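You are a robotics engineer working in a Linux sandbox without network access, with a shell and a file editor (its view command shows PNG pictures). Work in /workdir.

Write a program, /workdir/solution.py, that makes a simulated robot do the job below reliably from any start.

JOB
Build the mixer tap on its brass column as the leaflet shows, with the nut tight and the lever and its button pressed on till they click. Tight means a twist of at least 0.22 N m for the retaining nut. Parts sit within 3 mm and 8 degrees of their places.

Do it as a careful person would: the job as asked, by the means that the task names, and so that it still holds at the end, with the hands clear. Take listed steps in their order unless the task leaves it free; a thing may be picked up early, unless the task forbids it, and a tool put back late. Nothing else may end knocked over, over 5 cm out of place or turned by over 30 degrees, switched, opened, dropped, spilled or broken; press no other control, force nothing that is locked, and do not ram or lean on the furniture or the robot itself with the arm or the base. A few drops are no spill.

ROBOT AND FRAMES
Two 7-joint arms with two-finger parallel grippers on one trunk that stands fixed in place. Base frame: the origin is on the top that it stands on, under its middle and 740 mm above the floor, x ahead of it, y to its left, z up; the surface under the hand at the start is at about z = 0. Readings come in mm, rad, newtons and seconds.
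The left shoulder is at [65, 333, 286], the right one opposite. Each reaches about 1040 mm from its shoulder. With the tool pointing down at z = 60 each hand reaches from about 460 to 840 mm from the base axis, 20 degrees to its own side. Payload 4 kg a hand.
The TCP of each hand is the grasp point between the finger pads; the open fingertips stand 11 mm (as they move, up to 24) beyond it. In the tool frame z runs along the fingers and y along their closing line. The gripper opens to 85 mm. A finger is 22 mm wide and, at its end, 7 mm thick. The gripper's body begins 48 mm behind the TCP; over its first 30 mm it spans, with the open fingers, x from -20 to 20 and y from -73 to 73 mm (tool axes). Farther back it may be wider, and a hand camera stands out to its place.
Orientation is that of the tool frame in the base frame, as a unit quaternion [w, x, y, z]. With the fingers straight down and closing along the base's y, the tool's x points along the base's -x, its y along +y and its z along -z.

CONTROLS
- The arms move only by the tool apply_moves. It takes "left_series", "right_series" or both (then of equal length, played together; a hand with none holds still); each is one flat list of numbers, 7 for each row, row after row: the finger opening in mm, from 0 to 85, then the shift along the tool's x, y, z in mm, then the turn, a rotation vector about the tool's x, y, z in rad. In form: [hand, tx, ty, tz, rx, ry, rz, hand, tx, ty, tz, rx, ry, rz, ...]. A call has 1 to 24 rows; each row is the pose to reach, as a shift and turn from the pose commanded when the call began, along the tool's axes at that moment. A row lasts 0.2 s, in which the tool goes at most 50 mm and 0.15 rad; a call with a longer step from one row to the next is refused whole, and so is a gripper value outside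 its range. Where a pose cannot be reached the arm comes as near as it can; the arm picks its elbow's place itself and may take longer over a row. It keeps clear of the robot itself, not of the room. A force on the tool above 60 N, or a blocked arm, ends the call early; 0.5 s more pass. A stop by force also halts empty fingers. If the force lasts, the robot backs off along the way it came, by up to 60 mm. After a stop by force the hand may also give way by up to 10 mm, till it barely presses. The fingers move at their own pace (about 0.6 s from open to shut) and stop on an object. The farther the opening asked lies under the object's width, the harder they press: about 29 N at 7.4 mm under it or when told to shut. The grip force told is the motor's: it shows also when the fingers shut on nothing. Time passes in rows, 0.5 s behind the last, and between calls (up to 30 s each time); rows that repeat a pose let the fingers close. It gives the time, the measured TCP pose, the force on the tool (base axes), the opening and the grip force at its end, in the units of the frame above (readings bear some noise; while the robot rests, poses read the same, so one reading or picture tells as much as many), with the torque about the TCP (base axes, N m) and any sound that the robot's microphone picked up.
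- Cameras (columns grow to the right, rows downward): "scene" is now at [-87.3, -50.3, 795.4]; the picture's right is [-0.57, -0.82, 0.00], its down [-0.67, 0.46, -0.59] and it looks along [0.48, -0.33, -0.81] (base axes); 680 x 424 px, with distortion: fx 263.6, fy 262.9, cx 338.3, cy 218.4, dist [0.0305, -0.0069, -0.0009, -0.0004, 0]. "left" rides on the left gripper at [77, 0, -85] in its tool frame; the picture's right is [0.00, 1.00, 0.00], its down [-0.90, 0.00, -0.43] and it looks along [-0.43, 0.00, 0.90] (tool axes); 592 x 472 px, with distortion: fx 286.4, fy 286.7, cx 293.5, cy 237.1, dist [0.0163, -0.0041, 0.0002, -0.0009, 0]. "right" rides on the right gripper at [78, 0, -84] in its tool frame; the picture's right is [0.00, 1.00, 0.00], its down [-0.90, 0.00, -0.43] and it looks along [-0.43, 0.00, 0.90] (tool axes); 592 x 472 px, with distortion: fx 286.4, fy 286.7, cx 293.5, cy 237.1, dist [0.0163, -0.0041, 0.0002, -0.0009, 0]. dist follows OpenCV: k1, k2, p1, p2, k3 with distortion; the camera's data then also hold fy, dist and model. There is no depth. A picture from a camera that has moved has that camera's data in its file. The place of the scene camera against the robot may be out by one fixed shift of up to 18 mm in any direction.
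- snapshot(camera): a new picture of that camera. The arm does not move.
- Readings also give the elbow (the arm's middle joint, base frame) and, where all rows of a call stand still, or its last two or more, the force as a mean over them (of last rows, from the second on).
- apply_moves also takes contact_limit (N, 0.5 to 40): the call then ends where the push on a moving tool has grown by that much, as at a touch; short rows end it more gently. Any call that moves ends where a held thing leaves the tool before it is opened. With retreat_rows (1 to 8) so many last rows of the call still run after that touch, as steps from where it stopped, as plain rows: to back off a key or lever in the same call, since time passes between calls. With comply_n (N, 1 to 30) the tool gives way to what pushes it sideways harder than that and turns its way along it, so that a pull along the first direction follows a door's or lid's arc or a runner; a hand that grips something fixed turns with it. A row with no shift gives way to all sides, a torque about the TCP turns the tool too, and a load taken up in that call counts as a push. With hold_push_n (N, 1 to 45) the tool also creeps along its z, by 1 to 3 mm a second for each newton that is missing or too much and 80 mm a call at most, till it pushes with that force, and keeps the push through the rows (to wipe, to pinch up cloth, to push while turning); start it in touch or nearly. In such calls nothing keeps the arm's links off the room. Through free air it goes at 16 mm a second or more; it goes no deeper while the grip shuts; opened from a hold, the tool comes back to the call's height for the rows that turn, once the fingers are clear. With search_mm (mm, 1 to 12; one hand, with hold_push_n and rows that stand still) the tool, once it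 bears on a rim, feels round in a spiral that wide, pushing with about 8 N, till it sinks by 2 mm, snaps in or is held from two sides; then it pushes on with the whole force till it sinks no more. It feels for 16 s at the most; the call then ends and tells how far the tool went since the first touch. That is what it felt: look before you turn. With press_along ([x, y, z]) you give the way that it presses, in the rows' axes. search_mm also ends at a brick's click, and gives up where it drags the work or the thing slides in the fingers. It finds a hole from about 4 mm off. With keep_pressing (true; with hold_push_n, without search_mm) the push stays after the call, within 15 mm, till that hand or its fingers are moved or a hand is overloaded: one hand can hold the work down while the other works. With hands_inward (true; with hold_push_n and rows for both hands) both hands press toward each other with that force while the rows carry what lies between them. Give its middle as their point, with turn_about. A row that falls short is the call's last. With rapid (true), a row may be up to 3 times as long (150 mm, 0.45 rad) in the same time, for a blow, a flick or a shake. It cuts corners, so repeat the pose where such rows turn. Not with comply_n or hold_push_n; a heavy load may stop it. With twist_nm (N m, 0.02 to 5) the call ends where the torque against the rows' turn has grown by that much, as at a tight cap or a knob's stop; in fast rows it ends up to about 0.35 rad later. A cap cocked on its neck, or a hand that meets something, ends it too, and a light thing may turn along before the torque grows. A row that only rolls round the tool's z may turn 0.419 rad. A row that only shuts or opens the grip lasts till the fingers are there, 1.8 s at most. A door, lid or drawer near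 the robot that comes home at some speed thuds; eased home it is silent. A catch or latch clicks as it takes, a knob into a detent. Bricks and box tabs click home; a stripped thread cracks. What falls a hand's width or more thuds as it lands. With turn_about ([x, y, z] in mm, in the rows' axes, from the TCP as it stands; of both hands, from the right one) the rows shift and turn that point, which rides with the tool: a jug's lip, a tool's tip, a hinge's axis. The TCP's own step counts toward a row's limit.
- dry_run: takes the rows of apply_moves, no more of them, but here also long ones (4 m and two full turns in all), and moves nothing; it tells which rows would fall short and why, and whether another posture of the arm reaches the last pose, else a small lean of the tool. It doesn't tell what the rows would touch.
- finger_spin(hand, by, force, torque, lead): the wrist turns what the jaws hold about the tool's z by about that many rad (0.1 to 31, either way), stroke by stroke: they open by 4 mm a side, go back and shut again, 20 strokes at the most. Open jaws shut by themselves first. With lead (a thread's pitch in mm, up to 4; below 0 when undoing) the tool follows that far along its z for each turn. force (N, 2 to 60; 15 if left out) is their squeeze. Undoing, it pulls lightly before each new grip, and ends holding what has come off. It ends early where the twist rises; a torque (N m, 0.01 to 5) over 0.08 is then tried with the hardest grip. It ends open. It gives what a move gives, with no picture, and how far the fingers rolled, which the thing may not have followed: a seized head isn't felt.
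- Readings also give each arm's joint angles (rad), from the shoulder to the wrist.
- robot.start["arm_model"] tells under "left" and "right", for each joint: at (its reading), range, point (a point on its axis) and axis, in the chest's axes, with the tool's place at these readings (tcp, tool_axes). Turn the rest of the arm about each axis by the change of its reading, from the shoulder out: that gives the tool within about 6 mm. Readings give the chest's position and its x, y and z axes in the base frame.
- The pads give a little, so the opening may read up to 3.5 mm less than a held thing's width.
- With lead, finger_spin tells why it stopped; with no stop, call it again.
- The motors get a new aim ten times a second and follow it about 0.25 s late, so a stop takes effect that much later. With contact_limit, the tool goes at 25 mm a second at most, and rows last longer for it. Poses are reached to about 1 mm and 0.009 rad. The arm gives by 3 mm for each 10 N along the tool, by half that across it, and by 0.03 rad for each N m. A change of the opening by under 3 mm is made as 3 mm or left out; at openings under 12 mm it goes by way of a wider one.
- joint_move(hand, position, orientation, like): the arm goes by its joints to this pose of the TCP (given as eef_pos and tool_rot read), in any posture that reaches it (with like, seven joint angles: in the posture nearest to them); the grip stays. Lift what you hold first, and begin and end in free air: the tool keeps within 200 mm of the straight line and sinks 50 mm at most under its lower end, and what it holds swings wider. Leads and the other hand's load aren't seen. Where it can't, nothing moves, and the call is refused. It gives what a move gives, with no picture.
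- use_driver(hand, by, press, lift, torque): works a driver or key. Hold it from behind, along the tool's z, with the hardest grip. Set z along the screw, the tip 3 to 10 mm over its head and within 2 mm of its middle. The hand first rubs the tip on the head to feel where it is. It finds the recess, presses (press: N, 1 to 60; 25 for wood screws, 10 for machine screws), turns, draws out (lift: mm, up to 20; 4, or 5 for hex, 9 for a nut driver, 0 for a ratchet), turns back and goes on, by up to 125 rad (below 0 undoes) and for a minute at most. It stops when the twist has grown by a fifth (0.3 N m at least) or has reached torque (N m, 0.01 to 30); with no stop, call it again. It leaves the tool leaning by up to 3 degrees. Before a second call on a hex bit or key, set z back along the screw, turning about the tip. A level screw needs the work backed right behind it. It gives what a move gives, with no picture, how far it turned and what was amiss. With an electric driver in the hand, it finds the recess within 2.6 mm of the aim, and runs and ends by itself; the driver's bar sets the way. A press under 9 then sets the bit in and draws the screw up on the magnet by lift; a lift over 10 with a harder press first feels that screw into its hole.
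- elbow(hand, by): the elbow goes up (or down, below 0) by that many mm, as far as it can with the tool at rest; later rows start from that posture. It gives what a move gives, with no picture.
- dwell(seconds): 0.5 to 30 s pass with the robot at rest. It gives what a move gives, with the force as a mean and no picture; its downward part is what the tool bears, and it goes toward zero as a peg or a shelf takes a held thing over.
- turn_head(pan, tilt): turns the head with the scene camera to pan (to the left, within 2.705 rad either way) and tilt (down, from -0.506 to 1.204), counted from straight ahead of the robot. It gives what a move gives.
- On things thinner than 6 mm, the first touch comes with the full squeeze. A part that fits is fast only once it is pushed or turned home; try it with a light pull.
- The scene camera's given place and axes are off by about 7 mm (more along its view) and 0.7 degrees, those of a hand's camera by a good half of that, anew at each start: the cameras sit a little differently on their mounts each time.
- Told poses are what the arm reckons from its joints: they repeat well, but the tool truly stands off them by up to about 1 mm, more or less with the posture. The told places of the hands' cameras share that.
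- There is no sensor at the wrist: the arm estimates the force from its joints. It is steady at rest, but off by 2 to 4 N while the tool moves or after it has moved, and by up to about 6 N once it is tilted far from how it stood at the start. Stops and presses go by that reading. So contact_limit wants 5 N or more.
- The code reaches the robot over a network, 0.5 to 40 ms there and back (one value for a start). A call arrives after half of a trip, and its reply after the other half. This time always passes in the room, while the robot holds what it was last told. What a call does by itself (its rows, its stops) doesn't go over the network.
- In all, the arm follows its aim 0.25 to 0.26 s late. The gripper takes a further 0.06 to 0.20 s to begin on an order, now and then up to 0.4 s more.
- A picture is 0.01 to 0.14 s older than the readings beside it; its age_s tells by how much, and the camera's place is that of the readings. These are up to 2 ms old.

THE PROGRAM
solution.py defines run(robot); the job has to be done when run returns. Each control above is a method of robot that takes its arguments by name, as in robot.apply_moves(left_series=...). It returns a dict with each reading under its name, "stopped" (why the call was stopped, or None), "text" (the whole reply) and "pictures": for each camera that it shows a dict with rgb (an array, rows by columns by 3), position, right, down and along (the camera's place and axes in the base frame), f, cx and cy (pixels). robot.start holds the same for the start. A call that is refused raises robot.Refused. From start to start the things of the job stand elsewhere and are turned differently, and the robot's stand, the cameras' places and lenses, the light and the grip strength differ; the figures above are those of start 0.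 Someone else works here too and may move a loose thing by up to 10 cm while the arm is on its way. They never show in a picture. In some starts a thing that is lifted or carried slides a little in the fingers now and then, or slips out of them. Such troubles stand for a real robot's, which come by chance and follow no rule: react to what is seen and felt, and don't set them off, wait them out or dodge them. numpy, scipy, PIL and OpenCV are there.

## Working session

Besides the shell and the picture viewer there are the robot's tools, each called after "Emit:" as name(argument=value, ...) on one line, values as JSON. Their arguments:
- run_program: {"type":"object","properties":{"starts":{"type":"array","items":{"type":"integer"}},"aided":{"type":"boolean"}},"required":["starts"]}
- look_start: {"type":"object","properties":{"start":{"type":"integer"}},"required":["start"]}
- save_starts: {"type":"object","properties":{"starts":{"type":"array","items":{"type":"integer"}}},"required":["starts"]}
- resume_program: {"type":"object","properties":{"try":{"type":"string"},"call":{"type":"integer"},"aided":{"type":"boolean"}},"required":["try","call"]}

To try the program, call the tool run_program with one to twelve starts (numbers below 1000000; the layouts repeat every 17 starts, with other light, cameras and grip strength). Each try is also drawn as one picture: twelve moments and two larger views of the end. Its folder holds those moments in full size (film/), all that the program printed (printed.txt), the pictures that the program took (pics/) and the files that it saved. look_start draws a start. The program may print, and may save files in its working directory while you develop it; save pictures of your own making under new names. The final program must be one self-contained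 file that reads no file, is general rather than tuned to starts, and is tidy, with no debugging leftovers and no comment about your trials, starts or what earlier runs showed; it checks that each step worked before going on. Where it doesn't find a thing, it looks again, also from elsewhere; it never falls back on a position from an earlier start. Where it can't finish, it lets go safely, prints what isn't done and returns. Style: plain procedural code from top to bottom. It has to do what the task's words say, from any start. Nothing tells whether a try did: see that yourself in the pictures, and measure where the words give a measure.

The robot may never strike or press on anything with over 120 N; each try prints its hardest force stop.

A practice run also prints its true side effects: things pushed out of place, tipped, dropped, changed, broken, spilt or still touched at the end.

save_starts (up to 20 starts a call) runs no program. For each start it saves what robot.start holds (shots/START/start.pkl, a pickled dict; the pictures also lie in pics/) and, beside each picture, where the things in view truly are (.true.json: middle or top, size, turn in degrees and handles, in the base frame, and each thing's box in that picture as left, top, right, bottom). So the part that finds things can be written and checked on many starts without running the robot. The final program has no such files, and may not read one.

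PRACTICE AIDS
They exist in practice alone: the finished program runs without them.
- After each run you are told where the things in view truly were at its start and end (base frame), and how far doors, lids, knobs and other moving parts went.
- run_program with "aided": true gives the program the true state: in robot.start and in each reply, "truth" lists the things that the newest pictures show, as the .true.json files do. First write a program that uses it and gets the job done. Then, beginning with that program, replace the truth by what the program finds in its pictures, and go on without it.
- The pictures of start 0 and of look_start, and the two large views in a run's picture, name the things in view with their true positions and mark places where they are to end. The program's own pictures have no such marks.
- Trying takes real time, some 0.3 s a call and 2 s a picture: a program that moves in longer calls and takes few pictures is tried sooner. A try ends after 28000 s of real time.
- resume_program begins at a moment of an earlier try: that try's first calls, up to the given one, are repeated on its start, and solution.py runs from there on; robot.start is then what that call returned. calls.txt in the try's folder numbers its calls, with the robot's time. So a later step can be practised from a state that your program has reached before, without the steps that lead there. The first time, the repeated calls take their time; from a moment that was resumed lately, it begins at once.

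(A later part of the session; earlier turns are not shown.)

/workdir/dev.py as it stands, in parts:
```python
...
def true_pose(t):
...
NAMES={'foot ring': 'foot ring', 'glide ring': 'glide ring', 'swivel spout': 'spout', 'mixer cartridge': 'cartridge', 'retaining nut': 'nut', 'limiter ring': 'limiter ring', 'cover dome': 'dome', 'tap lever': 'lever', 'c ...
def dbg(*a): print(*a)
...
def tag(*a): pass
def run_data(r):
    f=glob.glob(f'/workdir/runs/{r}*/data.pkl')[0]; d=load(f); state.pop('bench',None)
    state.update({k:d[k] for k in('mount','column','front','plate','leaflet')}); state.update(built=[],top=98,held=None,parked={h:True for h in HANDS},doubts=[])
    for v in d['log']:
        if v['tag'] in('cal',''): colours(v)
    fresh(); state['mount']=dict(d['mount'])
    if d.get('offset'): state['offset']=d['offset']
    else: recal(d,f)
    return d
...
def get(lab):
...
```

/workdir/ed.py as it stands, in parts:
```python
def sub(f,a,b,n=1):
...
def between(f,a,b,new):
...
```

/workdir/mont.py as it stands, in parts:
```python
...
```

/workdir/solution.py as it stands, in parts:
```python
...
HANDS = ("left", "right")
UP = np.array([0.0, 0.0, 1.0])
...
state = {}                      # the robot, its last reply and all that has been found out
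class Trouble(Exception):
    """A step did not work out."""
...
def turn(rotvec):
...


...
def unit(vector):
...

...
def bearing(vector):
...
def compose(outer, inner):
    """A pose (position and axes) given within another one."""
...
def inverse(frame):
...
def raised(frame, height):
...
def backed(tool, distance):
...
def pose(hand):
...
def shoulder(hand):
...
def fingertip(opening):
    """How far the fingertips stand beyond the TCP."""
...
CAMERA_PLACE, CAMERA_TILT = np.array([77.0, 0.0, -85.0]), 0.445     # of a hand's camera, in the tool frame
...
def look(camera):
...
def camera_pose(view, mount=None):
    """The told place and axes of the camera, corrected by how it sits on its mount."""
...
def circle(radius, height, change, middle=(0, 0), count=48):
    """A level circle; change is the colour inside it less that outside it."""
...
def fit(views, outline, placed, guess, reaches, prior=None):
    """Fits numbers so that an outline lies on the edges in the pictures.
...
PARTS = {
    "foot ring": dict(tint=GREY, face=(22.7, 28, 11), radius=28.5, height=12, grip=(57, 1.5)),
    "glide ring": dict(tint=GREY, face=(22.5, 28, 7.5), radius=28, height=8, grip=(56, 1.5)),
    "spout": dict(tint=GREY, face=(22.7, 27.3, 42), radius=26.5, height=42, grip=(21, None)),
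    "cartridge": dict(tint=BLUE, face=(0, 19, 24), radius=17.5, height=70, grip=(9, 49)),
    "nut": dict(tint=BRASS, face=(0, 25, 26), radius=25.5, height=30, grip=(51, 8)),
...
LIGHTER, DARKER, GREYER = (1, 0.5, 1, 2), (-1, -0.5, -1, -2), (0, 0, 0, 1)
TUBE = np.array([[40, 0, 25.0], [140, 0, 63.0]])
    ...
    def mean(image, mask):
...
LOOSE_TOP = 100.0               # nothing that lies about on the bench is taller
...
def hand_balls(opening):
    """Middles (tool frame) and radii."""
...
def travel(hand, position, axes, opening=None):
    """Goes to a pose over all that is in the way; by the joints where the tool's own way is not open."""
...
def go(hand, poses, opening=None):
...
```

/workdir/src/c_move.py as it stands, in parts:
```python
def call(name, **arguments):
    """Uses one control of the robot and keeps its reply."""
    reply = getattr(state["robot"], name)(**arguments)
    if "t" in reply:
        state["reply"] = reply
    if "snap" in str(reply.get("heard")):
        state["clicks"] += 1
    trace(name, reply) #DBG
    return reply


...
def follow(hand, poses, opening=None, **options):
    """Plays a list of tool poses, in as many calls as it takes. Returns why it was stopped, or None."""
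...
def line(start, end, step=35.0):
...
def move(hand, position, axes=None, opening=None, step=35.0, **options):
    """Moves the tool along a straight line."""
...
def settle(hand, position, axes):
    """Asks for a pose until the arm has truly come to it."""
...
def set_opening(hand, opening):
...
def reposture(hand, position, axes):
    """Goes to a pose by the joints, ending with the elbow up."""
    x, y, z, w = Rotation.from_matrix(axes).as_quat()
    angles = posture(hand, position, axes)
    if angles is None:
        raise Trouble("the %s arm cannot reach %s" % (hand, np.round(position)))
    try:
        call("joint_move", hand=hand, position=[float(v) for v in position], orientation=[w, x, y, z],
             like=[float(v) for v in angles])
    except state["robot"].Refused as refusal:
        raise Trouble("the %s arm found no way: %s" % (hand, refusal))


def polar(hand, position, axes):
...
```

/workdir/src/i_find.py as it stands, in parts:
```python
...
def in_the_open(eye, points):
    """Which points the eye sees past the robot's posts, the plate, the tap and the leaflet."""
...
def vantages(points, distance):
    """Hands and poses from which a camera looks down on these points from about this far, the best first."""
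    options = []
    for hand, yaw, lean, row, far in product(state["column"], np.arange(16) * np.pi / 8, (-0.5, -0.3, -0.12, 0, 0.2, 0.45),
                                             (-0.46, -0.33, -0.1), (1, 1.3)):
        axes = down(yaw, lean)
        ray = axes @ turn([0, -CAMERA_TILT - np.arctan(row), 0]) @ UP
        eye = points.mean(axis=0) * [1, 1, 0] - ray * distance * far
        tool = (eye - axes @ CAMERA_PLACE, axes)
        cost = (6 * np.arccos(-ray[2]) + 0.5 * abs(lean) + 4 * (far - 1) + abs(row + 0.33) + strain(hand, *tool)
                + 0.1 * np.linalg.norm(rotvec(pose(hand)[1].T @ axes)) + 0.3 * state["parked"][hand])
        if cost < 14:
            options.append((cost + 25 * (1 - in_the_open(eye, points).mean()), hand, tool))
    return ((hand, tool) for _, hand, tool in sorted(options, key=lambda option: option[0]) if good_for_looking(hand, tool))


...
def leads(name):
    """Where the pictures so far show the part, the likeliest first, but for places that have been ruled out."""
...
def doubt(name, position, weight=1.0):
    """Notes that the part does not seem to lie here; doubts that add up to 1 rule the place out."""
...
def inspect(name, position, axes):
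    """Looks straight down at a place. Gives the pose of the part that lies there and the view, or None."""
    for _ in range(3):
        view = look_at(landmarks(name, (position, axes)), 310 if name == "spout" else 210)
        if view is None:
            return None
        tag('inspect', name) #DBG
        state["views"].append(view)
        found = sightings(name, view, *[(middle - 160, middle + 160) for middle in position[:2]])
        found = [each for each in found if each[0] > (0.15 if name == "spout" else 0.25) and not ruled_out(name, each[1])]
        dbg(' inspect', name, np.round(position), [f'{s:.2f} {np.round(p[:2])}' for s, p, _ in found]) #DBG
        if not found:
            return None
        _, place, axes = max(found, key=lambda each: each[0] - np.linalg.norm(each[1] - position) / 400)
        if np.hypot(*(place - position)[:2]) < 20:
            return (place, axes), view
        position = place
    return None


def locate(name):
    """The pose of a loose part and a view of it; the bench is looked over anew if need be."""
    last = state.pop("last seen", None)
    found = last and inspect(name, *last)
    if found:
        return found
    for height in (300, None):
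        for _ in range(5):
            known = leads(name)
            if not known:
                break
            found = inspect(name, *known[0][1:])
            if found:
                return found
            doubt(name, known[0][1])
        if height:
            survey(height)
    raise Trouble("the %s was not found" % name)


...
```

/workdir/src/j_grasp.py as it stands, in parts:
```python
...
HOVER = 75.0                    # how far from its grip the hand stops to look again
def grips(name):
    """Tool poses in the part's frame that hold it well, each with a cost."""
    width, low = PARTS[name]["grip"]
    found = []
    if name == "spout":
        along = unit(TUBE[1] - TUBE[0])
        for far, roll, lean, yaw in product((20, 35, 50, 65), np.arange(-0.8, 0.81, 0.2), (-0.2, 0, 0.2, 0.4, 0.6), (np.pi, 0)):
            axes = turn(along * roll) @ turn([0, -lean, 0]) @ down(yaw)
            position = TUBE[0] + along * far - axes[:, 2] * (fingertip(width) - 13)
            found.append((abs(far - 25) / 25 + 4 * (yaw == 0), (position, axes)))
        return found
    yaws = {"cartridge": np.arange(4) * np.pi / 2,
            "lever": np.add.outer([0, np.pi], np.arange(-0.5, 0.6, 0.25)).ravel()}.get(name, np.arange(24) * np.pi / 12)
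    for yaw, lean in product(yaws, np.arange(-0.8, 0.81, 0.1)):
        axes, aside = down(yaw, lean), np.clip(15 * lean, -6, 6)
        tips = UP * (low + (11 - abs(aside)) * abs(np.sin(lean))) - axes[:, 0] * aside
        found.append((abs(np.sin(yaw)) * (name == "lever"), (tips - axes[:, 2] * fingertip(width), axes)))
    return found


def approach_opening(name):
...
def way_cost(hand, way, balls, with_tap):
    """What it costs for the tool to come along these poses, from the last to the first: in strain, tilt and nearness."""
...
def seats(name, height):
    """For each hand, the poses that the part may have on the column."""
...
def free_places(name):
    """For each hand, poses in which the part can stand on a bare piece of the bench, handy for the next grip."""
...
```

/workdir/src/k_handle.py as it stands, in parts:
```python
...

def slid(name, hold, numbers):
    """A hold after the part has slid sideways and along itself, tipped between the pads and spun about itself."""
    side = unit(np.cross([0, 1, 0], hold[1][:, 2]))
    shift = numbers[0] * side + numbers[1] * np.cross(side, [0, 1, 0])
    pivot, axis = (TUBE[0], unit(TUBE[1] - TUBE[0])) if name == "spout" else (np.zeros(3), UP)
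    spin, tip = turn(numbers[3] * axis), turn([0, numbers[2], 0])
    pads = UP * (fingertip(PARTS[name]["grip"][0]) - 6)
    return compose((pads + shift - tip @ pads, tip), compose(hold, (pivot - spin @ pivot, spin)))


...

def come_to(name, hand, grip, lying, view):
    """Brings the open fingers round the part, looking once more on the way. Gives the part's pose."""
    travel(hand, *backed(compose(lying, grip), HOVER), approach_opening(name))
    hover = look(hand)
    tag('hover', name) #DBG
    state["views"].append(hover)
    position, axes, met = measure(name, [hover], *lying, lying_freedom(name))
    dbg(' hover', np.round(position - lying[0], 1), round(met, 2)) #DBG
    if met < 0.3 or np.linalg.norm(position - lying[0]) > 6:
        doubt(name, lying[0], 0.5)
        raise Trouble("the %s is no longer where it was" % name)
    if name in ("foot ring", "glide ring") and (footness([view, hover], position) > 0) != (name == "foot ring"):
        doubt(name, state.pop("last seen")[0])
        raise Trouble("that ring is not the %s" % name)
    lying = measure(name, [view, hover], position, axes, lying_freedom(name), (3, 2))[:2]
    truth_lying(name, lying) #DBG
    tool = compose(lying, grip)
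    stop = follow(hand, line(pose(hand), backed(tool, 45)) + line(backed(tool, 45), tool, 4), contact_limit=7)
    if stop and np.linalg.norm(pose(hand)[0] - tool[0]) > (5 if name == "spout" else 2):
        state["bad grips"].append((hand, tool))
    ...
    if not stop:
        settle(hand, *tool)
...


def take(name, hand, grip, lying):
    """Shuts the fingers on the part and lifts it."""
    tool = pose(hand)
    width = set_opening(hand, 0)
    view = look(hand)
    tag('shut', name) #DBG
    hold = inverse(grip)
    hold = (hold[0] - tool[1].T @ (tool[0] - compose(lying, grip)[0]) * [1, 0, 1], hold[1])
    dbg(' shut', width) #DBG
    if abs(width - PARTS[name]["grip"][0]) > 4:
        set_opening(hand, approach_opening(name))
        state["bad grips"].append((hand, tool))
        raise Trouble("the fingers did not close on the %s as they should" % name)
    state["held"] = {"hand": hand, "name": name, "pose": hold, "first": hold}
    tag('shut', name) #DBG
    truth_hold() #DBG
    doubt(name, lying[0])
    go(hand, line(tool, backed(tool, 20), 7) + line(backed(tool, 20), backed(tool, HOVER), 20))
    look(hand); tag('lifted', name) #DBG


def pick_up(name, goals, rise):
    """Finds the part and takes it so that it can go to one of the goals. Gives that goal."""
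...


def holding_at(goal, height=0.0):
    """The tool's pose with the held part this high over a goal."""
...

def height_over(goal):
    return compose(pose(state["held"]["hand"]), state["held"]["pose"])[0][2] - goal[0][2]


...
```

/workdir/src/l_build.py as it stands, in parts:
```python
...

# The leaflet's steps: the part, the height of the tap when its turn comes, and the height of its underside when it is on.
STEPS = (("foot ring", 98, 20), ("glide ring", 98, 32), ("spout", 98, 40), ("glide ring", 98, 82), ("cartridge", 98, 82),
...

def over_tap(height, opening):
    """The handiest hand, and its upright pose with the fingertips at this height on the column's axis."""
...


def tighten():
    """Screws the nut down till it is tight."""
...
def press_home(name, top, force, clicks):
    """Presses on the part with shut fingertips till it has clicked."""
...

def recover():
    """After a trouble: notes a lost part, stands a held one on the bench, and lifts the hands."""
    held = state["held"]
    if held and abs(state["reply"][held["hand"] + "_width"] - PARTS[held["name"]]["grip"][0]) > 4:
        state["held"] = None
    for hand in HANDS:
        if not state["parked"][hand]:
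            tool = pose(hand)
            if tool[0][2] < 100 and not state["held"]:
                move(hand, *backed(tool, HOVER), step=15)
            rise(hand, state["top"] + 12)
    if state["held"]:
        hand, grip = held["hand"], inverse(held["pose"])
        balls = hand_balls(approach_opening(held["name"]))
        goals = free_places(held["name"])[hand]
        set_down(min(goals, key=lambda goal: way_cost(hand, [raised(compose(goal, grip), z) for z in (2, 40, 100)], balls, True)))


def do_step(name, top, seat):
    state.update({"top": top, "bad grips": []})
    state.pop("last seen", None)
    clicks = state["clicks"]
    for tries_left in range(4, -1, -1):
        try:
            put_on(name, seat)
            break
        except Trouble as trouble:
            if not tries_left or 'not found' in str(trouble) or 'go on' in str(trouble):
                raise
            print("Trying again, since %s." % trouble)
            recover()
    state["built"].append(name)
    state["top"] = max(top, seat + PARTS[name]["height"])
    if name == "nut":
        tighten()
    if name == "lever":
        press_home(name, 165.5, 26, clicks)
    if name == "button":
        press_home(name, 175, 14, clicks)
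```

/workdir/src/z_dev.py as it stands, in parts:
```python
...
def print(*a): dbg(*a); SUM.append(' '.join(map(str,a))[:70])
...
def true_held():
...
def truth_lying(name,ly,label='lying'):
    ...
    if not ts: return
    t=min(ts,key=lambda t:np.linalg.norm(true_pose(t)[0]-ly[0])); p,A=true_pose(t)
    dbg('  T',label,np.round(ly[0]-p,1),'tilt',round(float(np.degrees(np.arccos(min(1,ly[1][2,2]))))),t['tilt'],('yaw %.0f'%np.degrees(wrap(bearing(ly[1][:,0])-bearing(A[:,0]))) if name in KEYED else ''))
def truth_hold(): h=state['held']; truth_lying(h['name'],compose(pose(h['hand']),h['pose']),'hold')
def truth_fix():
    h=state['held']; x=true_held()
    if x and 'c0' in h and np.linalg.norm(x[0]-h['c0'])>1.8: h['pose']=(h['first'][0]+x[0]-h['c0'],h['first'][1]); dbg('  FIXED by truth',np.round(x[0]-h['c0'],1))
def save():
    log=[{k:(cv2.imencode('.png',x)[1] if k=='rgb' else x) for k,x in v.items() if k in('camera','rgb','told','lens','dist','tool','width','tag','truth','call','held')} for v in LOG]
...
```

```bash
cd /workdir && export OMP_NUM_THREADS=1 && python3 - <<'E'
from ed import *
# --- call / refusals
sub('c_move.py','''    reply = getattr(state["robot"], name)(**arguments)
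''','''    try:
        reply = getattr(state["robot"], name)(**arguments)
    except state["robot"].Refused as refusal:
        raise Trouble("%s was refused: %s" % (name, refusal))
''')
sub('c_move.py','''    try:
        call("joint_move", hand=hand, position=[float(v) for v in position], orientation=[w, x, y, z],
             like=[float(v) for v in angles])
    except state["robot"].Refused as refusal:
        raise Trouble("the %s arm found no way: %s" % (hand, refusal))
''','''    call("joint_move", hand=hand, position=position.tolist(), orientation=[w, x, y, z], like=angles.tolist())
''')
sub('c_move.py','''    except state["robot"].Refused as refusal:
        dbg('REFUSED',str(refusal)[:100]) #DBG
''','''    except Trouble as refusal:
        dbg('REFUSED',str(refusal)[:100]) #DBG
''')
# --- handling
between('k_handle.py','def slid(','def come_to(','''def hub_outline(eye):
    """The top face of the spout's hub, and its lower opening as it is seen through it."""
    opening = circle(22.5, 0, (0.3, 0.5, 1), count=96)
    through = opening[:, :2] + (eye[:2] - opening[:, :2]) * 42 / eye[2]
    return np.vstack([circle(22.5, 42, np.negative(GREYER)), circle(26.7, 42, GREYER), opening[np.hypot(*through.T) < 21]])


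def slid(hold, numbers):
    """The spout's hold after it has slid forward and up, tipped between the pads and spun about its tube."""
    ahead = unit(np.cross([0, 1, 0], hold[1][:, 2]))
    shift = numbers[0] * ahead + numbers[1] * np.cross(ahead, [0, 1, 0])
    tip, spin = turn([0, numbers[2], 0]), turn(numbers[3] * unit(TUBE[1] - TUBE[0]))
    pads = UP * (fingertip(PARTS["spout"]["grip"][0]) - 13)
    return compose((pads + shift - tip @ pads, tip), compose(hold, (TUBE[0] - spin @ TUBE[0], spin)))


def sight_hub():
    """Corrects the spout's hold by a picture of its hub. Gives how the hub's middle has moved, in its own axes."""
    hold, view = state["held"]["pose"], look(state["held"]["hand"])
    tag('held', 'spout') #DBG
    numbers, met = fit([view], hub_outline, lambda values, _: (*compose(view["tool"], slid(hold, values)), None),
                       np.zeros(4), (20, 12, 8, 5, 3, 2, 2), (5, 5, 0.15, 0.15))
    dbg('  hub', np.round(numbers[:2], 1), np.round(np.degrees(numbers[2:]), 1), round(met, 2)) #DBG
    return slid(hold, numbers) if met > 0.25 else hold


''')
sub('k_handle.py','''Corrects the spout's hold by a picture of its hub. Gives how the hub's middle has moved, in its own axes.''',
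 '''The spout's hold as a picture of its hub shows it; unchanged if the hub cannot be made out.''')
between('k_handle.py','def take(','def pick_up(','''def take(name, hand, grip, lying):
    """Shuts the fingers on the part and lifts it."""
    tool = pose(hand)
    width = set_opening(hand, 0)
    dbg(' shut', width) #DBG
    if abs(width - PARTS[name]["grip"][0]) > 4:
        set_opening(hand, approach_opening(name))
        state["bad grips"].append((hand, tool))
        raise Trouble("the fingers did not close on the %s as they should" % name)
    hold = inverse(grip)
    hold = (hold[0] - tool[1].T @ (tool[0] - compose(lying, grip)[0]) * [1, 0, 1], hold[1])
    state["held"] = {"hand": hand, "name": name, "pose": hold}
    truth_hold() #DBG
    doubt(name, lying[0])
    go(hand, line(tool, backed(tool, 20), 7) + line(backed(tool, 20), backed(tool, HOVER), 20))


''')
between('k_handle.py','def height_over(',None,'''def carried():
    """The pose of the held part."""
    return compose(pose(state["held"]["hand"]), state["held"]["pose"])


def height_over(goal):
    return carried()[0][2] - goal[0][2]


def lost():
    """Whether the fingers no longer hold the part."""
    held = state["held"]
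    return abs(state["reply"][held["hand"] + "_width"] - PARTS[held["name"]]["grip"][0]) > 4


def lower(goal, height):
    """Lowers the held part slowly to this height over a goal. Gives whether it met something on the way."""
    stop = follow(state["held"]["hand"], line(holding_at(goal, height_over(goal)), holding_at(goal, height), 1.7),
                  contact_limit=7)
    if lost():
        raise Trouble("the %s slipped out" % state["held"]["name"])
    return bool(stop)


def rise(hand, height):
    """Lifts the fingertips, and the underside of what they hold, to this height."""
    tool = pose(hand)
    climb = height + fingertip(state["opening"][hand]) + 8 - tool[0][2]
    if state["held"] and state["held"]["hand"] == hand:
        climb = max(climb, height - carried()[0][2])
    if climb > 0:
        clear = raised(tool, min(climb, 15))
        go(hand, line(tool, clear, 8) + line(clear, raised(tool, climb), 25))


def let_go(height):
    """Opens the fingers and lifts their tips to this height."""
    hand, name = state["held"]["hand"], state["held"]["name"]
    set_opening(hand, approach_opening(name) - 3)
    state["held"] = None
    rise(hand, height)


def set_down(goal):
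    """Stands the held part on the bench."""
    hand = state["held"]["hand"]
    travel(hand, *holding_at(goal, 70))
    go(hand, line(pose(hand), holding_at(goal, 35)))
    lower(goal, -15)
    state["last seen"] = (carried()[0] * [1, 1, 0] + goal[0] * UP, goal[1])
    state["doubts"] = [each for each in state["doubts"] if np.linalg.norm(each[1] - goal[0]) > 60]
    let_go(LOOSE_TOP)
''')
# --- building
between('l_build.py','# The leaflet','def over_tap(','''# The leaflet's steps: the part, the height of the tap when its turn comes, the height of its underside when it is on,
# and how much higher it may seem to come to rest (a part can sink in the fingers) without having caught on an edge.
STEPS = (("foot ring", 98, 20, 18), ("glide ring", 98, 32, 18), ("spout", 98, 40, 12), ("glide ring", 98, 82, 9),
         ("cartridge", 98, 82, 4.5), ("nut", 152, 95.5, 4.5), ("limiter ring", 152, 121, 5), ("dome", 152, 90, 12),
         ("lever", 152, 137.4, 9), ("button", 164.4, 160, 3))
DEEPEST = 53.0                  # a ring that is let go here slides down by itself; deeper, the knuckles meet the column
NUDGES = ((0, 0), (1.8, 0), (-1.8, 0), (0, 1.8), (0, -1.8))


def line_up_spout(goal, height):
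    """Brings the hub upright over the column, by looking at it."""
    held = state["held"]
    for _ in range(3):
        before, held["pose"] = held["pose"], sight_hub()
        settle(held["hand"], *holding_at(goal, height))
        if np.linalg.norm(before[0] - held["pose"][0]) < 1.5:
            return


def spout_enters(goal, entry):
    """Lowers the spout past the column's top and past its shoulder. Gives whether the hub came along."""
    for height in (entry - 8, entry - 26):
        if lower(goal, height):
            return False
        hub = compose(inverse(state["held"]["pose"]), sight_hub())
        dbg('  lag', round((hub[0] + 42 * hub[1][:, 2])[2] - 42, 1)) #DBG
        if (hub[0] + 42 * hub[1][:, 2])[2] > 42 + 4.5:
            return False
    return True


def insert(name, goal, slack, slides):
    """Lowers the held part onto the tap, a little to each side if it catches. Gives whether it is on."""
    hand, entry, clicks = state["held"]["hand"], state["top"] - goal[0][2], state["clicks"]
    heights = []
    for nudge in NUDGES:
        aim = (goal[0] + turn(bearing(pose(hand)[1][:, 0]) * UP)[:, :2] @ nudge, goal[1])
        if name == "spout":
            line_up_spout(aim, entry + 14)
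        settle(hand, *holding_at(aim, entry + 9))
        truth_hold() #DBG
        touched = name == "spout" and not spout_enters(aim, entry) or lower(aim, 0 if slides else -8)
        heights.append(height_over(goal))
        dbg(' lowered', touched, round(heights[-1], 1)) #DBG
        if heights[-1] > slack: look(hand); tag('down', name) #DBG
        if state["clicks"] > clicks or (touched or slides) and heights[-1] <= slack:
            return True
        if nudge == NUDGES[-1] and name != "button" and max(heights) < 8:
            return True
        rise(hand, state["top"] + 14)
        if not touched:
            break
    return False


def put_on(name, seat, slack):
    """Takes the part and puts it on the tap."""
    slides = seat < DEEPEST and name != "spout"
    depth = DEEPEST if slides else seat
    entry = state["top"] - depth
    goal = pick_up(name, seats(name, depth), entry + 14)
    hand = state["held"]["hand"]
    travel(hand, *holding_at(goal, entry + (26 if name == "spout" else 16)))
    if not insert(name, goal, slack, slides):
        raise Trouble("the %s does not go on" % name)
    let_go(max(state["top"], seat + PARTS[name]["height"]) + 12)
    look(hand); tag('left', name) #DBG


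''')
between('l_build.py','def recover(',None,'''def recover():
    """After a trouble: notes where a part was lost, lifts the hands, and stands a held part on the bench."""
    held = state["held"]
    if held and lost():
        state["last seen"] = (carried()[0] * [1, 1, 0], turn(bearing(carried()[1][:, 0]) * UP))
        state["held"], state["doubts"] = None, []
    for hand in HANDS:
        if not state["parked"][hand]:
            tool = pose(hand)
            if tool[0][2] < 100 and not held:
                move(hand, *backed(tool, HOVER), step=15)
            rise(hand, state["top"] + 14)
    if state["held"]:
        hand, grip = held["hand"], inverse(held["pose"])
        balls = hand_balls(approach_opening(held["name"]))
        goals = free_places(held["name"])[hand]
        set_down(min(goals, key=lambda goal: way_cost(hand, [raised(compose(goal, grip), z) for z in (2, 40, 100)], balls, True)))


def do_step(name, top, seat, slack):
    state.update({"top": top, "bad grips": []})
    state.pop("last seen", None)
    clicks = state["clicks"]
    for tries_left in range(7, -1, -1):
        try:
            put_on(name, seat, slack)
            break
        except Trouble as trouble:
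            if not tries_left or 'not found' in str(trouble):
                raise
            print("Trying again, since %s." % trouble)
            recover()
    state["built"].append(name)
    state["top"] = max(top, seat + PARTS[name]["height"])
    if name == "nut":
        tighten()
    if name == "lever":
        press_home(name, 165.5, 26, clicks)
    if name == "button":
        press_home(name, 175, 14, clicks)
''')
# --- grips that keep the hub in the picture
sub('j_grasp.py','''            found.append((abs(far - 25) / 25 + 4 * (yaw == 0), (position, axes)))
''','''            up, _, ahead = (np.array([-27, 0, 42]) - position - axes @ CAMERA_PLACE) @ axes @ turn([0, -CAMERA_TILT, 0])
            found.append((abs(far - 25) / 25 + 6 * (yaw == 0) + 2 * (up > 0.8 * ahead), (position, axes)))
''')
# --- vantages avoid eyes that failed
sub('i_find.py','''            options.append((cost + 25 * (1 - in_the_open(eye, points).mean()), hand, tool))
''','''            cost += sum(3 for other in state["poor eyes"] if np.linalg.norm(other - eye) < 60)
            options.append((cost + 25 * (1 - in_the_open(eye, points).mean()), hand, tool))
''')
sub('i_find.py','''        if not found:
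            return None
        _, place, axes''','''        if not found:
            state["poor eyes"].append(camera_pose(view)[0])
            return None
        _, place, axes''')
sub('i_find.py','for height in (300, None):','for height in (300, 250, None):')
sub('l_build.py','''"bad grips": []})''','''"bad grips": [], "poor eyes": []})''')
sub('z_dev.py','''def truth_fix():
    h=state['held']; x=true_held()
    if x and 'c0' in h and np.linalg.norm(x[0]-h['c0'])>1.8: h['pose']=(h['first'][0]+x[0]-h['c0'],h['first'][1]); dbg('  FIXED by truth',np.round(x[0]-h['c0'],1))
''','')
sub('z_dev.py',"    if x:\n","    if x and state['opening'][h['hand']]==0:\n")
sub('z_dev.py',"p,A=true_pose(t)\n    dbg","p,A=true_pose(t)\n    dbg")
s=open('dev.py').read().replace("doubts=[])","doubts=[]); state['poor eyes']=[]; state['bad grips']=[]"); open('dev.py','w').write(s)
E
./mk.sh z_dev && python3 -m pyflakes solution.py | grep -v "multiple imports" | head; cat t_survey.py
```

```text
exec(open('dev.py').read())
import copy
for i in map(int,sys.argv[1:]):
    d=layout(i); state['column']={h:c for h,c in state['column'].items() if np.hypot(*(c-shoulder(h))[:2])<620}
    base=[v for v in d['log'] if v['tag']=='cal'][0]; cur={h:(shoulder(h)*[1,1,0]+[330,0,330],down(0)) for h in HANDS}; out=[]
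    pose=lambda h:cur[h]
    def look_from(hand,tool):
        for p,A in [tool]:
            cur[hand]=(p,A); q=posture(hand,p,A); out.append(f"{hand[0]}{p.round().astype(int)}")
            C=A@turn([0,-CAMERA_TILT,0])@np.array([[0,-1,0],[1,0,0],[0,0,1.]])
            return dict(camera=hand,rgb=base['rgb'],told=(p+A@CAMERA_PLACE,C),lens=base['lens'],dist=base['dist'],tool=(p,A),width=85)
    t0=time.time(); survey(320); sl=[]
    for name,ts in d['truth'].items():
        if name in NAMES:
            for t in ts:
                p=true_pose(t)[0]; s=[np.degrees(np.arctan2(np.hypot(*(camera_pose(v)[0]-p)[:2]),camera_pose(v)[0][2])) for v in state['views'] if in_sight(v,p+circle(40,10,LIGHTER)[:,:3]).all() and in_the_open(camera_pose(v)[0],p+UP*22)]
                if min(s,default=99)>40: sl.append((name,round(min(s,default=99))))
    print(i,' '.join(out),sl,f"{time.time()-t0:.0f}s")
python3.13: No module named pyflakes
```

```bash
cd /workdir && export OMP_NUM_THREADS=1 && cat > t_leads.py <<'E'
exec(open('dev.py').read())
for r in sys.argv[1:]:
    d=get(r); L=d['log']
    if not d['column']: continue
    first=min([i for i,v in enumerate(L) if 'inspect' in v['tag']],default=len(L)); last=max(i for i,v in enumerate(L) if v['tag']=='cal')
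    state['views']=L[last+1:first]; out=[]; t0=time.time()
    T={}
    for v in L[:first]:
        for t in v['truth'] or []:
            if t['name'] in NAMES: T[(NAMES[t['name']],tuple(np.round(np.array(t['centre'])/8)))]=true_pose(t)[0] if t['tilt']<45 else np.array(t['centre'])
    for name in PARTS:
        F=[]
        for s,p,A in leads(name):
            if all(np.hypot(*(p-q)[:2])>22 for _,q in F): F.append((s,p))
        for (n,_),c in T.items():
            if n==name:
                k=[i for i,(s,p) in enumerate(F) if np.hypot(*(p-c)[:2])<20]
                out.append(f"{name[:4]}:"+(f"{k[0]}({F[k[0]][0]:.2f})" if k else 'MISS')+f"/{len(F)}")
    print(r,len(state['views']),' '.join(out),f'{time.time()-t0:.0f}s',flush=True)
E
(python3 t_leads.py 25_100 25_101 25_102 25_103 > v/l0.txt 2>&1 &) ; python3 t_leads.py 25_107 25_108 25_109 25_110 25_111; sleep 5; cat v/l0.txt
```

```text
25_107 9 foot:2(0.88)/5 glid:1(0.99)/5 glid:0(0.99)/5 spou:0(0.71)/6 cart:0(0.50)/1 nut:0(0.83)/4 limi:0(0.95)/1 dome:0(0.73)/9 leve:0(0.81)/10 butt:0(1.00)/1 11s
25_108 10 foot:2(0.85)/6 glid:1(0.98)/5 glid:0(0.99)/5 spou:0(0.39)/7 cart:0(0.45)/1 nut:0(0.72)/3 limi:0(0.11)/1 dome:0(0.76)/8 leve:0(0.71)/8 butt:0(1.00)/1 11s
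25_109 10 foot:2(0.93)/7 glid:1(0.99)/7 glid:0(1.00)/7 spou:0(0.66)/8 cart:0(0.51)/1 nut:0(0.83)/3 limi:0(0.98)/1 dome:0(0.75)/6 leve:0(0.73)/10 butt:0(1.00)/1 12s
25_110 10 foot:1(0.91)/8 glid:2(0.95)/8 glid:0(0.98)/8 spou:0(0.51)/9 cart:0(0.40)/1 nut:0(0.69)/8 limi:0(0.97)/1 dome:0(0.76)/11 leve:0(0.73)/11 butt:0(1.00)/1 15s
25_111 10 foot:1(0.91)/7 glid:0(0.99)/7 glid:2(0.87)/7 spou:0(0.62)/10 cart:0(0.41)/1 nut:0(0.92)/5 limi:0(0.98)/1 dome:2(0.56)/7 leve:0(0.75)/16 butt:0(0.99)/1 15s
25_100 9 foot:2(0.92)/5 glid:1(0.99)/5 glid:0(1.00)/5 spou:0(0.65)/6 cart:0(0.60)/1 nut:0(0.86)/3 limi:0(0.99)/1 dome:3(0.52)/7 leve:0(0.75)/12 butt:0(0.73)/1 12s
25_101 9 foot:2(0.95)/9 glid:0(0.99)/8 glid:1(0.99)/8 spou:0(0.45)/10 cart:0(0.51)/1 nut:0(0.65)/6 limi:0(0.96)/1 dome:3(0.48)/8 leve:0(0.76)/11 butt:0(1.00)/1 11s
25_102 9 foot:2(0.92)/5 glid:1(0.99)/5 glid:0(1.00)/5 spou:MISS/11 cart:0(0.21)/1 nut:0(0.91)/4 limi:0(0.98)/1 dome:0(0.86)/5 leve:0(0.82)/8 butt:0(1.00)/1 12s
25_103 9 foot:2(0.93)/6 glid:0(0.99)/6 glid:1(0.98)/6 spou:0(0.58)/8 cart:0(0.70)/1 nut:0(0.94)/3 limi:0(0.96)/1 dome:0(0.90)/8 leve:0(0.82)/4 butt:0(0.99)/1 10s
```

Emit:
run_program(starts=[112,113,114,115,116,117,118,119,120,121,122,123], aided=true)

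```text
start 112: the program ran to its end; ended at 1071 s after 328 calls; force stops 0; side effects: none; picture: runs/029_start112/film.png
truly, at the start (base frame, mm): foot ring middle [210.0, -388.0, 6.0], turned -130.0 degrees; glide ring middle [157.0, -184.0, 4.0], turned -52.0 degrees; swivel spout middle [400.0, -157.0, 28.0], turned 88.0 degrees; glide ring middle [159.0, -485.0, 4.0], turned 27.0 degrees; mixer cartridge middle [472.0, -503.0, 35.0], turned 106.0 degrees; limiter ring middle [196.0, -100.0, 5.0], turned 160.0 degrees; cover dome middle [336.0, -617.0, 22.0], turned 172.0 degrees; retaining nut middle [194.0, -729.0, 15.0], turned 97.0 degrees; tap lever middle [162.0, -565.0, 17.0], turned -88.0 degrees; cover button middle [346.0, -548.0, 8.0], turned 175.0 degrees; spout rest middle [411.0, -152.0, 23.0], turned -8.0 degrees; filter cartridge middle [285.0, 185.0, 48.0], turned 25.0 degrees; filter cartridge middle [355.0, 255.0, 48.0], turned 50.0 degrees; leaflet middle [627.0, -368.0, 133.0], turned -88.0 degrees
truly, at the end (base frame, mm): foot ring middle [385.0, -385.0, 26.0], turned -86.0 degrees; glide ring middle [385.0, -385.0, 87.0], turned -96.0 degrees; swivel spout middle [311.0, -386.0, 78.0], turned -89.0 degrees; glide ring middle [386.0, -385.0, 36.0], turned 71.0 degrees; cover dome middle [384.0, -385.0, 112.0], turned -142.0 degrees; tap lever middle [349.0, -385.0, 153.0], turned -90.0 degrees; cover button middle [385.0, -385.0, 166.0], turned -140.0 degrees; filter housing middle [395.0, 447.0, 93.0], turned -90.0 degrees; stained cartridge middle [395.0, 447.0, 82.0], turned -10.0 degrees; filter cartridge middle [355.0, 255.0, 48.0], turned 50.0 degrees; filter housing middle [395.0, 542.0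, 93.0], turned -90.0 degrees; filter cartridge middle [255.0, 275.0, 48.0], turned 0.0 degrees; stained cartridge middle [395.0, 542.0, 82.0], turned -10.0 degrees; filter cartridge middle [285.0, 185.0, 48.0], turned 25.0 degrees; leaflet middle [627.0, -368.0, 133.0], turned -88.0 degrees; filter base middle [395.0, 515.0, 85.0], turned -90.0 degrees

start 113: the simulator could not run this start; take another

start 114: the simulator could not run this start; take another

start 115: the program ran to its end; ended at 1159 s after 435 calls; force stops 0; side effects: none; picture: runs/029_start115/film.png
truly, at the start (base frame, mm): foot ring middle [239.0, -397.0, 6.0], turned -170.0 degrees; glide ring middle [280.0, 29.0, 4.0], turned 129.0 degrees; swivel spout middle [235.0, -156.0, 28.0], turned -87.0 degrees; glide ring middle [265.0, -487.0, 4.0], turned -180.0 degrees; mixer cartridge middle [309.0, -303.0, 35.0], turned -43.0 degrees; limiter ring middle [240.0, -269.0, 5.0], turned 11.0 degrees; cover dome middle [449.0, -644.0, 22.0], turned 122.0 degrees; tap lever middle [481.0, -417.0, 17.0], turned -3.0 degrees; cover button middle [275.0, -585.0, 8.0], turned 53.0 degrees; leaflet middle [628.0, -430.0, 133.0], turned -89.0 degrees; spout rest middle [395.0, -163.0, 23.0], turned 0.0 degrees; filter cartridge middle [285.0, 135.0, 48.0], turned 25.0 degrees; filter cartridge middle [355.0, 205.0, 48.0], turned 50.0 degrees
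truly, at the end (base frame, mm): foot ring middle [385.0, -435.0, 26.0], turned -104.0 degrees; glide ring middle [385.0, -435.0, 87.0], turned 61.0 degrees; swivel spout middle [311.0, -432.0, 78.0], turned -92.0 degrees; glide ring middle [385.0, -435.0, 36.0], turned -158.0 degrees; mixer cartridge middle [383.0, -435.0, 117.0], turned -91.0 degrees; cover dome middle [385.0, -435.0, 112.0], turned 139.0 degrees; tap lever middle [348.0, -436.0, 153.0], turned -88.0 degrees; cover button middle [386.0, -435.0, 167.0], turned 76.0 degrees; filter housing middle [395.0, 397.0, 93.0], turned -90.0 degrees; stained cartridge middle [395.0, 397.0, 82.0], turned -10.0 degrees; filter housing middle [395.0, 492.0, 93.0], turned -90.0 degrees; stained cartridge middle [395.0, 492.0, 82.0], turned -10.0 degrees; filter cartridge middle [355.0, 205.0, 48.0], turned 50.0 degrees; filter cartridge middle [255.0, 225.0, 48.0], turned 0.0 degrees; filter housing middle [395.0, 587.0, 93.0], turned -90.0 degrees; filter base middle [395.0, 465.0, 85.0], turned -90.0 degrees

start 116: the program ran to its end; ended at 1022 s after 357 calls; force stops 0; side effects: none; picture: runs/029_start116/film.png
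truly, at the start (base frame, mm): foot ring middle [154.0, -558.0, 6.0], turned -124.0 degrees; glide ring middle [161.0, -251.0, 4.0], turned 88.0 degrees; swivel spout middle [330.0, -172.0, 32.0], turned 32.0 degrees; glide ring middle [421.0, -983.0, 4.0], turned -86.0 degrees; mixer cartridge middle [321.0, -427.0, 35.0], turned 99.0 degrees; limiter ring middle [236.0, -524.0, 5.0], turned -4.0 degrees; cover dome middle [189.0, -732.0, 22.0], turned 156.0 degrees; retaining nut middle [304.0, -776.0, 15.0], turned 7.0 degrees; tap lever middle [445.0, -780.0, 17.0], turned 3.0 degrees; cover button middle [300.0, -695.0, 8.0], turned 60.0 degrees; filter cartridge middle [285.0, 35.0, 48.0], turned 25.0 degrees; filter cartridge middle [355.0, 105.0, 48.0], turned 50.0 degrees; filter cartridge middle [255.0, 125.0, 48.0], turned 0.0 degrees; spout rest middle [377.0, -276.0, 23.0], turned -27.0 degrees
truly, at the end (base frame, mm): foot ring middle [386.0, -535.0, 26.0], turned -97.0 degrees; glide ring middle [385.0, -534.0, 87.0], turned 20.0 degrees; swivel spout middle [312.0, -536.0, 78.0], turned -90.0 degrees; glide ring middle [386.0, -535.0, 36.0], turned -66.0 degrees; mixer cartridge middle [383.0, -535.0, 117.0], turned -91.0 degrees; cover dome middle [385.0, -535.0, 112.0], turned -159.0 degrees; tap lever middle [348.0, -535.0, 153.0], turned -90.0 degrees; cover button middle [385.0, -535.0, 166.0], turned 83.0 degrees; filter housing middle [395.0, 297.0, 93.0], turned -90.0 degrees; filter housing middle [395.0, 392.0, 93.0], turned -90.0 degrees; stained cartridge middle [395.0, 297.0, 82.0], turned -10.0 degrees; stained cartridge middle [395.0, 392.0, 82.0], turned -10.0 degrees; filter housing middle [395.0, 487.0, 93.0], turned -90.0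 degrees; stained cartridge middle [395.0, 487.0, 82.0], turned -10.0 degrees; filter base middle [395.0, 365.0, 85.0], turned -90.0 degrees; spout rest middle [377.0, -276.0, 23.0], turned -27.0 degrees

start 117: the simulator could not run this start; take another

start 118: the program ran to its end; ended at 1069 s after 375 calls; force stops 0; side effects: none; picture: runs/029_start118/film.png
truly, at the start (base frame, mm): foot ring middle [192.0, 22.0, 6.0], turned -68.0 degrees; glide ring middle [283.0, 143.0, 4.0], turned 138.0 degrees; swivel spout middle [271.0, 356.0, 28.0], turned 36.0 degrees; glide ring middle [209.0, -134.0, 4.0], turned -163.0 degrees; mixer cartridge middle [183.0, -416.0, 35.0], turned -22.0 degrees; limiter ring middle [109.0, 224.0, 5.0], turned 101.0 degrees; cover dome middle [181.0, -255.0, 22.0], turned 172.0 degrees; retaining nut middle [359.0, -276.0, 15.0], turned 85.0 degrees; tap lever middle [409.0, -389.0, 17.0], turned -128.0 degrees; cover button middle [291.0, -171.0, 8.0], turned -61.0 degrees; leaflet middle [623.0, -39.0, 133.0], turned -90.0 degrees; spout rest middle [395.0, 237.0, 23.0], turned 0.0 degrees
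truly, at the end (base frame, mm): foot ring middle [385.0, -35.0, 26.0], turned -92.0 degrees; glide ring middle [386.0, -35.0, 36.0], turned 136.0 degrees; swivel spout middle [311.0, -34.0, 78.0], turned -90.0 degrees; glide ring middle [385.0, -35.0, 87.0], turned -141.0 degrees; mixer cartridge middle [383.0, -35.0, 117.0], turned -90.0 degrees; limiter ring middle [385.0, -35.0, 126.0], turned 168.0 degrees; cover dome middle [384.0, -35.0, 112.0], turned -164.0 degrees; retaining nut middle [385.0, -35.0, 106.0], turned 20.0 degrees; tap lever middle [348.0, -35.0, 153.0], turned -90.0 degrees; cover button middle [385.0, -35.0, 166.0], turned -61.0 degrees; spout rest middle [395.0, 237.0, 23.0], turned 0.0 degrees; filter cartridge middle [285.0, 535.0, 48.0], turned 25.0 degrees; filter cartridge middle [355.0, 605.0, 48.0], turned 50.0 degrees; filter cartridge middle [255.0, 625.0, 48.0], turned 0.0 degrees; leaflet middle [623.0, -39.0, 133.0], turned -90.0 degrees

start 119: the simulator could not run this start; take another

start 120: the simulator could not run this start; take another

start 121: the simulator could not run this start; take another

start 122: the simulator could not run this start; take another

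start 123: the program did not end by itself; ended at 177 s after 119 calls; force stops 0; side effects: none; picture: runs/029_start123/film.png
truly, at the start (base frame, mm): foot ring middle [225.0, -218.0, 6.0], turned 0.0 degrees; glide ring middle [203.0, 57.0, 4.0], turned 95.0 degrees; swivel spout middle [331.0, 266.0, 36.0], turned -109.0 degrees; glide ring middle [506.0, -309.0, 4.0], turned -163.0 degrees; mixer cartridge middle [205.0, -80.0, 35.0], turned 62.0 degrees; limiter ring middle [163.0, 129.0, 5.0], turned -20.0 degrees; cover dome middle [312.0, -168.0, 22.0], turned 91.0 degrees; retaining nut middle [269.0, -332.0, 15.0], turned 142.0 degrees; tap lever middle [447.0, -195.0, 17.0], turned 2.0 degrees; cover button middle [373.0, -264.0, 8.0], turned -27.0 degrees; spout rest middle [400.0, 225.0, 23.0], turned -4.0 degrees; leaflet middle [611.0, -11.0, 133.0], turned -87.0 degrees
truly, at the end (base frame, mm): foot ring middle [225.0, -218.0, 6.0], turned 0.0 degrees; glide ring middle [203.0, 57.0, 4.0], turned 95.0 degrees; swivel spout middle [331.0, 266.0, 36.0], turned -109.0 degrees; mixer cartridge middle [205.0, -80.0, 35.0], turned 62.0 degrees; limiter ring middle [163.0, 129.0, 5.0], turned -20.0 degrees; cover dome middle [312.0, -168.0, 22.0], turned 91.0 degrees; retaining nut middle [269.0, -332.0, 15.0], turned 142.0 degrees; cover button middle [373.0, -264.0, 8.0], turned -27.0 degrees; spout rest middle [400.0, 225.0, 23.0], turned -4.0 degrees; filter cartridge middle [285.0, 535.0, 48.0], turned 25.0 degrees; filter cartridge middle [355.0, 605.0, 48.0], turned 50.0 degrees; leaflet middle [611.0, -11.0, 133.0], turned -87.0 degrees; filter cartridge middle [255.0, 625.0, 48.0], turned 0.0 degrees
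```

```bash
cd /workdir; ls runs | tail -15; for s in 113 114 117 119 120 121 122 123; do echo "--- $s"; ls runs/029_start$s 2>/dev/null | tr '\n' ' '; tail -n 3 runs/029_start$s/log.txt 2>/dev/null| cut -c1-200; tail -n 4 runs/029_start$s/printed.txt 2>/dev/null | cut -c1-300;  tail -n 2 runs/029_start$s/calls.txt 2>/dev/null | cut -c1-200; done; free -g; df -h /workdir | tail -1; du -sh runs
```

```text
025_start109
025_start110
025_start111
029_start112
029_start113
029_start114
029_start115
029_start116
029_start117
029_start118
029_start119
029_start120
029_start121
029_start122
029_start123
--- 113
log.txt pics printed.txt solution.py   T hold [ 0.3  0.6 -0.4] tilt 0 0 
 lowered False -0.7
== spout call 181 t 423.4 q3 0.602
--- 114
log.txt pics printed.txt solution.py cal right 7 [384.5 -34.8   0. ] 0.98 [-0.1 -2.  -6.5]
joint move right [ 228. -472.  320.]
== foot ring call 113 t 177.7 q3 1.967
--- 117
log.txt pics printed.txt solution.py   T hold [-0.3  0.8 -0.3] tilt 0 1 
 lowered False 0.0
== spout call 117 t 225.2 q3 0.607
--- 119
log.txt pics printed.txt solution.py  inspect spout [ 506. -403.   25.] []
 inspect spout [ 434. -217.   25.] []
untwist right [-1.1  0.5 -1.6  1.7  0.5  1.5 -0.5]
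--- 120
log.txt pics printed.txt solution.py   lag 0.1
 lowered True 0.3
== glide ring call 203 t 573.5 q3 0.534
--- 121
log.txt pics printed.txt solution.py   T hold [ 0.1 -0.3  3.5] tilt 13 13 yaw 1
  hub [ 0.5 -4.1] [ 0.3 -0.9] 0.46
  hub [0.  0.4] [-0.1 -0.1] 0.52
--- 122
log.txt pics printed.txt solution.py   T hold [ 1.5 -1.   0.6] tilt 0 0 
 lowered False 0.2
== spout call 116 t 176.7 q3 0.347
--- 123
calls.txt film film.png log.txt pics printed.txt solution.py untwist left [ 1.8 -0.2  1.6  1.8  0.2  1.4 -0.2]
joint move right [ 228. -472.  320.]
== foot ring call 115 t 168.1 q3 1.667
118 176.0 s apply_moves
119 176.6 s snapshot
               total        used        free      shared  buff/cache   available
Mem:               3           0           3           0           0           3
Swap:              0           0           0
/dev/vda        252G  3.8G   78G   5% /
2.1G	runs
```

```bash
cd /workdir && for s in 112 115 116 118; do echo "--- $s"; grep -h -E "SLID|STOP|Trying|FAILED|lowered|hub|lag|spin|pressed|DONE|calls|CRASH|cal " runs/029_start$s/log.txt | cut -c1-110 | tr '\n' ';' | sed 's/the twist at the wrist rose to the torque asked for/T/g; s/lowered /L/g'; echo; done
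```

```text
--- 112
cal right 6 [ 385.2 -385.2    0. ] 0.96 [ 4.3 -2.3 -3.4];Trying again, since that ring is not the foot ring.;Trying again, since that ring is not the foot ring.; LFalse -0.7; LFalse -0.3;  hub [-0.9  0. ] [-0.3  0.6] 0.66;  hub [-0.2 -1.1] [ 0.4 -0.7] 0.38;  lag -0.7;  hub [-0.4 -2. ] [ 1.8 -0.5] 0.57;  lag -0.2; LTrue 0.6; LTrue 0.9; LTrue 1.0; LTrue 0.6; spin None 12.008 5 -2.4 ; spin T 6.894 5 -3.3 ; spin T 0.017 2 -3.7 ; LTrue 0.4; LTrue 1.3; LTrue -0.2; pressed -1.7 1; LTrue -0.1; pressed -1.6 2;DONE;calls 328 pics 55 q3 0.319 t 1071.0 real 3294;
--- 115
cal right 7 [ 385.1 -434.9    0. ] 0.96 [ 2.5  0.7 -2.8]; LFalse -0.1;  SLID 107 apply_moves [-0.   0.1 -5.5] tilt 0 z [120.0, 128.0] w 55.6; LFalse -0.3;  hub [-0.2 -2.3] [-0.5  0.6] 0.45;  hub [ 0.1 -0. ] [-0.1 -0.9] 0.58;  hub [1.6 3.8] [-6.4  2. ] 0.31;  lag -2.7;  hub [-0.1  0.5] [-0.1 -0.1] 0.48;  lag 0.4; LTrue 8.5; LTrue 0.8;  STOP 174 apply_moves stopped in row 1 (right hand): the held thing left the tool; the commanded pose is now ;Trying again, since the right arm was stopped on its way: stopped in row 1 (right hand): the held thing left t; LTrue -0.2; LTrue 0.5; spin None 12.008 5 -2.1 ; spin T 6.912 5 -3.4 ; spin T 0.017 2 -3.7 ; LTrue 0.4; LTrue 1.1; LTrue 11.7; LTrue 13.8; LTrue -0.9; pressed -1.4 1; LTrue 0.7; pressed -0.5 2;DONE;calls 435 pics 85 q3 0.761 t 1158.8 real 3514;
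--- 116
cal right 7 [ 384.9 -534.8    0. ] 0.97 [-2.3 -4.2  1.4];Trying again, since that ring is not the foot ring.;Trying again, since that ring is not the foot ring.;Trying again, since the fingers did not close on the foot ring as they should.; LFalse 0.1; LFalse -0.3;  hub [0.  3.5] [-4.1  0.3] 0.5;  hub [-0.2 -0.1] [ 0.7 -0.4] 0.51;  hub [0.8 4.3] [-5.6 -0.2] 0.4;  lag -1.4;  hub [-0.7 -1.9] [2.4 0.4] 0.46;  lag 0.5; LTrue -0.2; LTrue 0.9; LTrue 0.1; LTrue 0.7; spin None 12.008 5 -2.5 ; spin T 6.65 4 -4.2 ; spin T 0.0 2 -4.8 ; LTrue 0.4; LTrue 0.6; LTrue -0.0; pressed -1.7 1; LTrue -0.3; pressed -1.6 2;DONE;calls 357 pics 61 q3 1.175 t 1022.1 real 3428;
--- 118
cal left 7 [384.7 -34.5   0. ] 0.9 [-1.1 -1.2  0.3];cal right 7 [384.8 -34.3   0. ] 0.89 [ 3.3 -5.9 -5.4]; LFalse -0.6; LFalse -0.6;  hub [-0.4 -1.6] [0.3 1.2] 0.4;  hub [ 0.3 -6.5] [ 3.9 -1.4] 0.35;  lag -1.5;  hub [-0.3  2.6] [-2.6 -1.9] 0.37;  lag -0.8; LTrue 0.7; LTrue 1.5; LTrue 0.1; LTrue 0.3; spin None 12.008 5 -1.6 ; spin T 6.842 4 -3.9 ; spin T 0.0 2 -3.8 ; LTrue 0.5; LTrue 0.8; LTrue -0.3; pressed -1.7 1; LTrue -0.3; pressed -1.6 2;DONE;calls 375 pics 62 q3 0.442 t 1068.8 real 3262;
```

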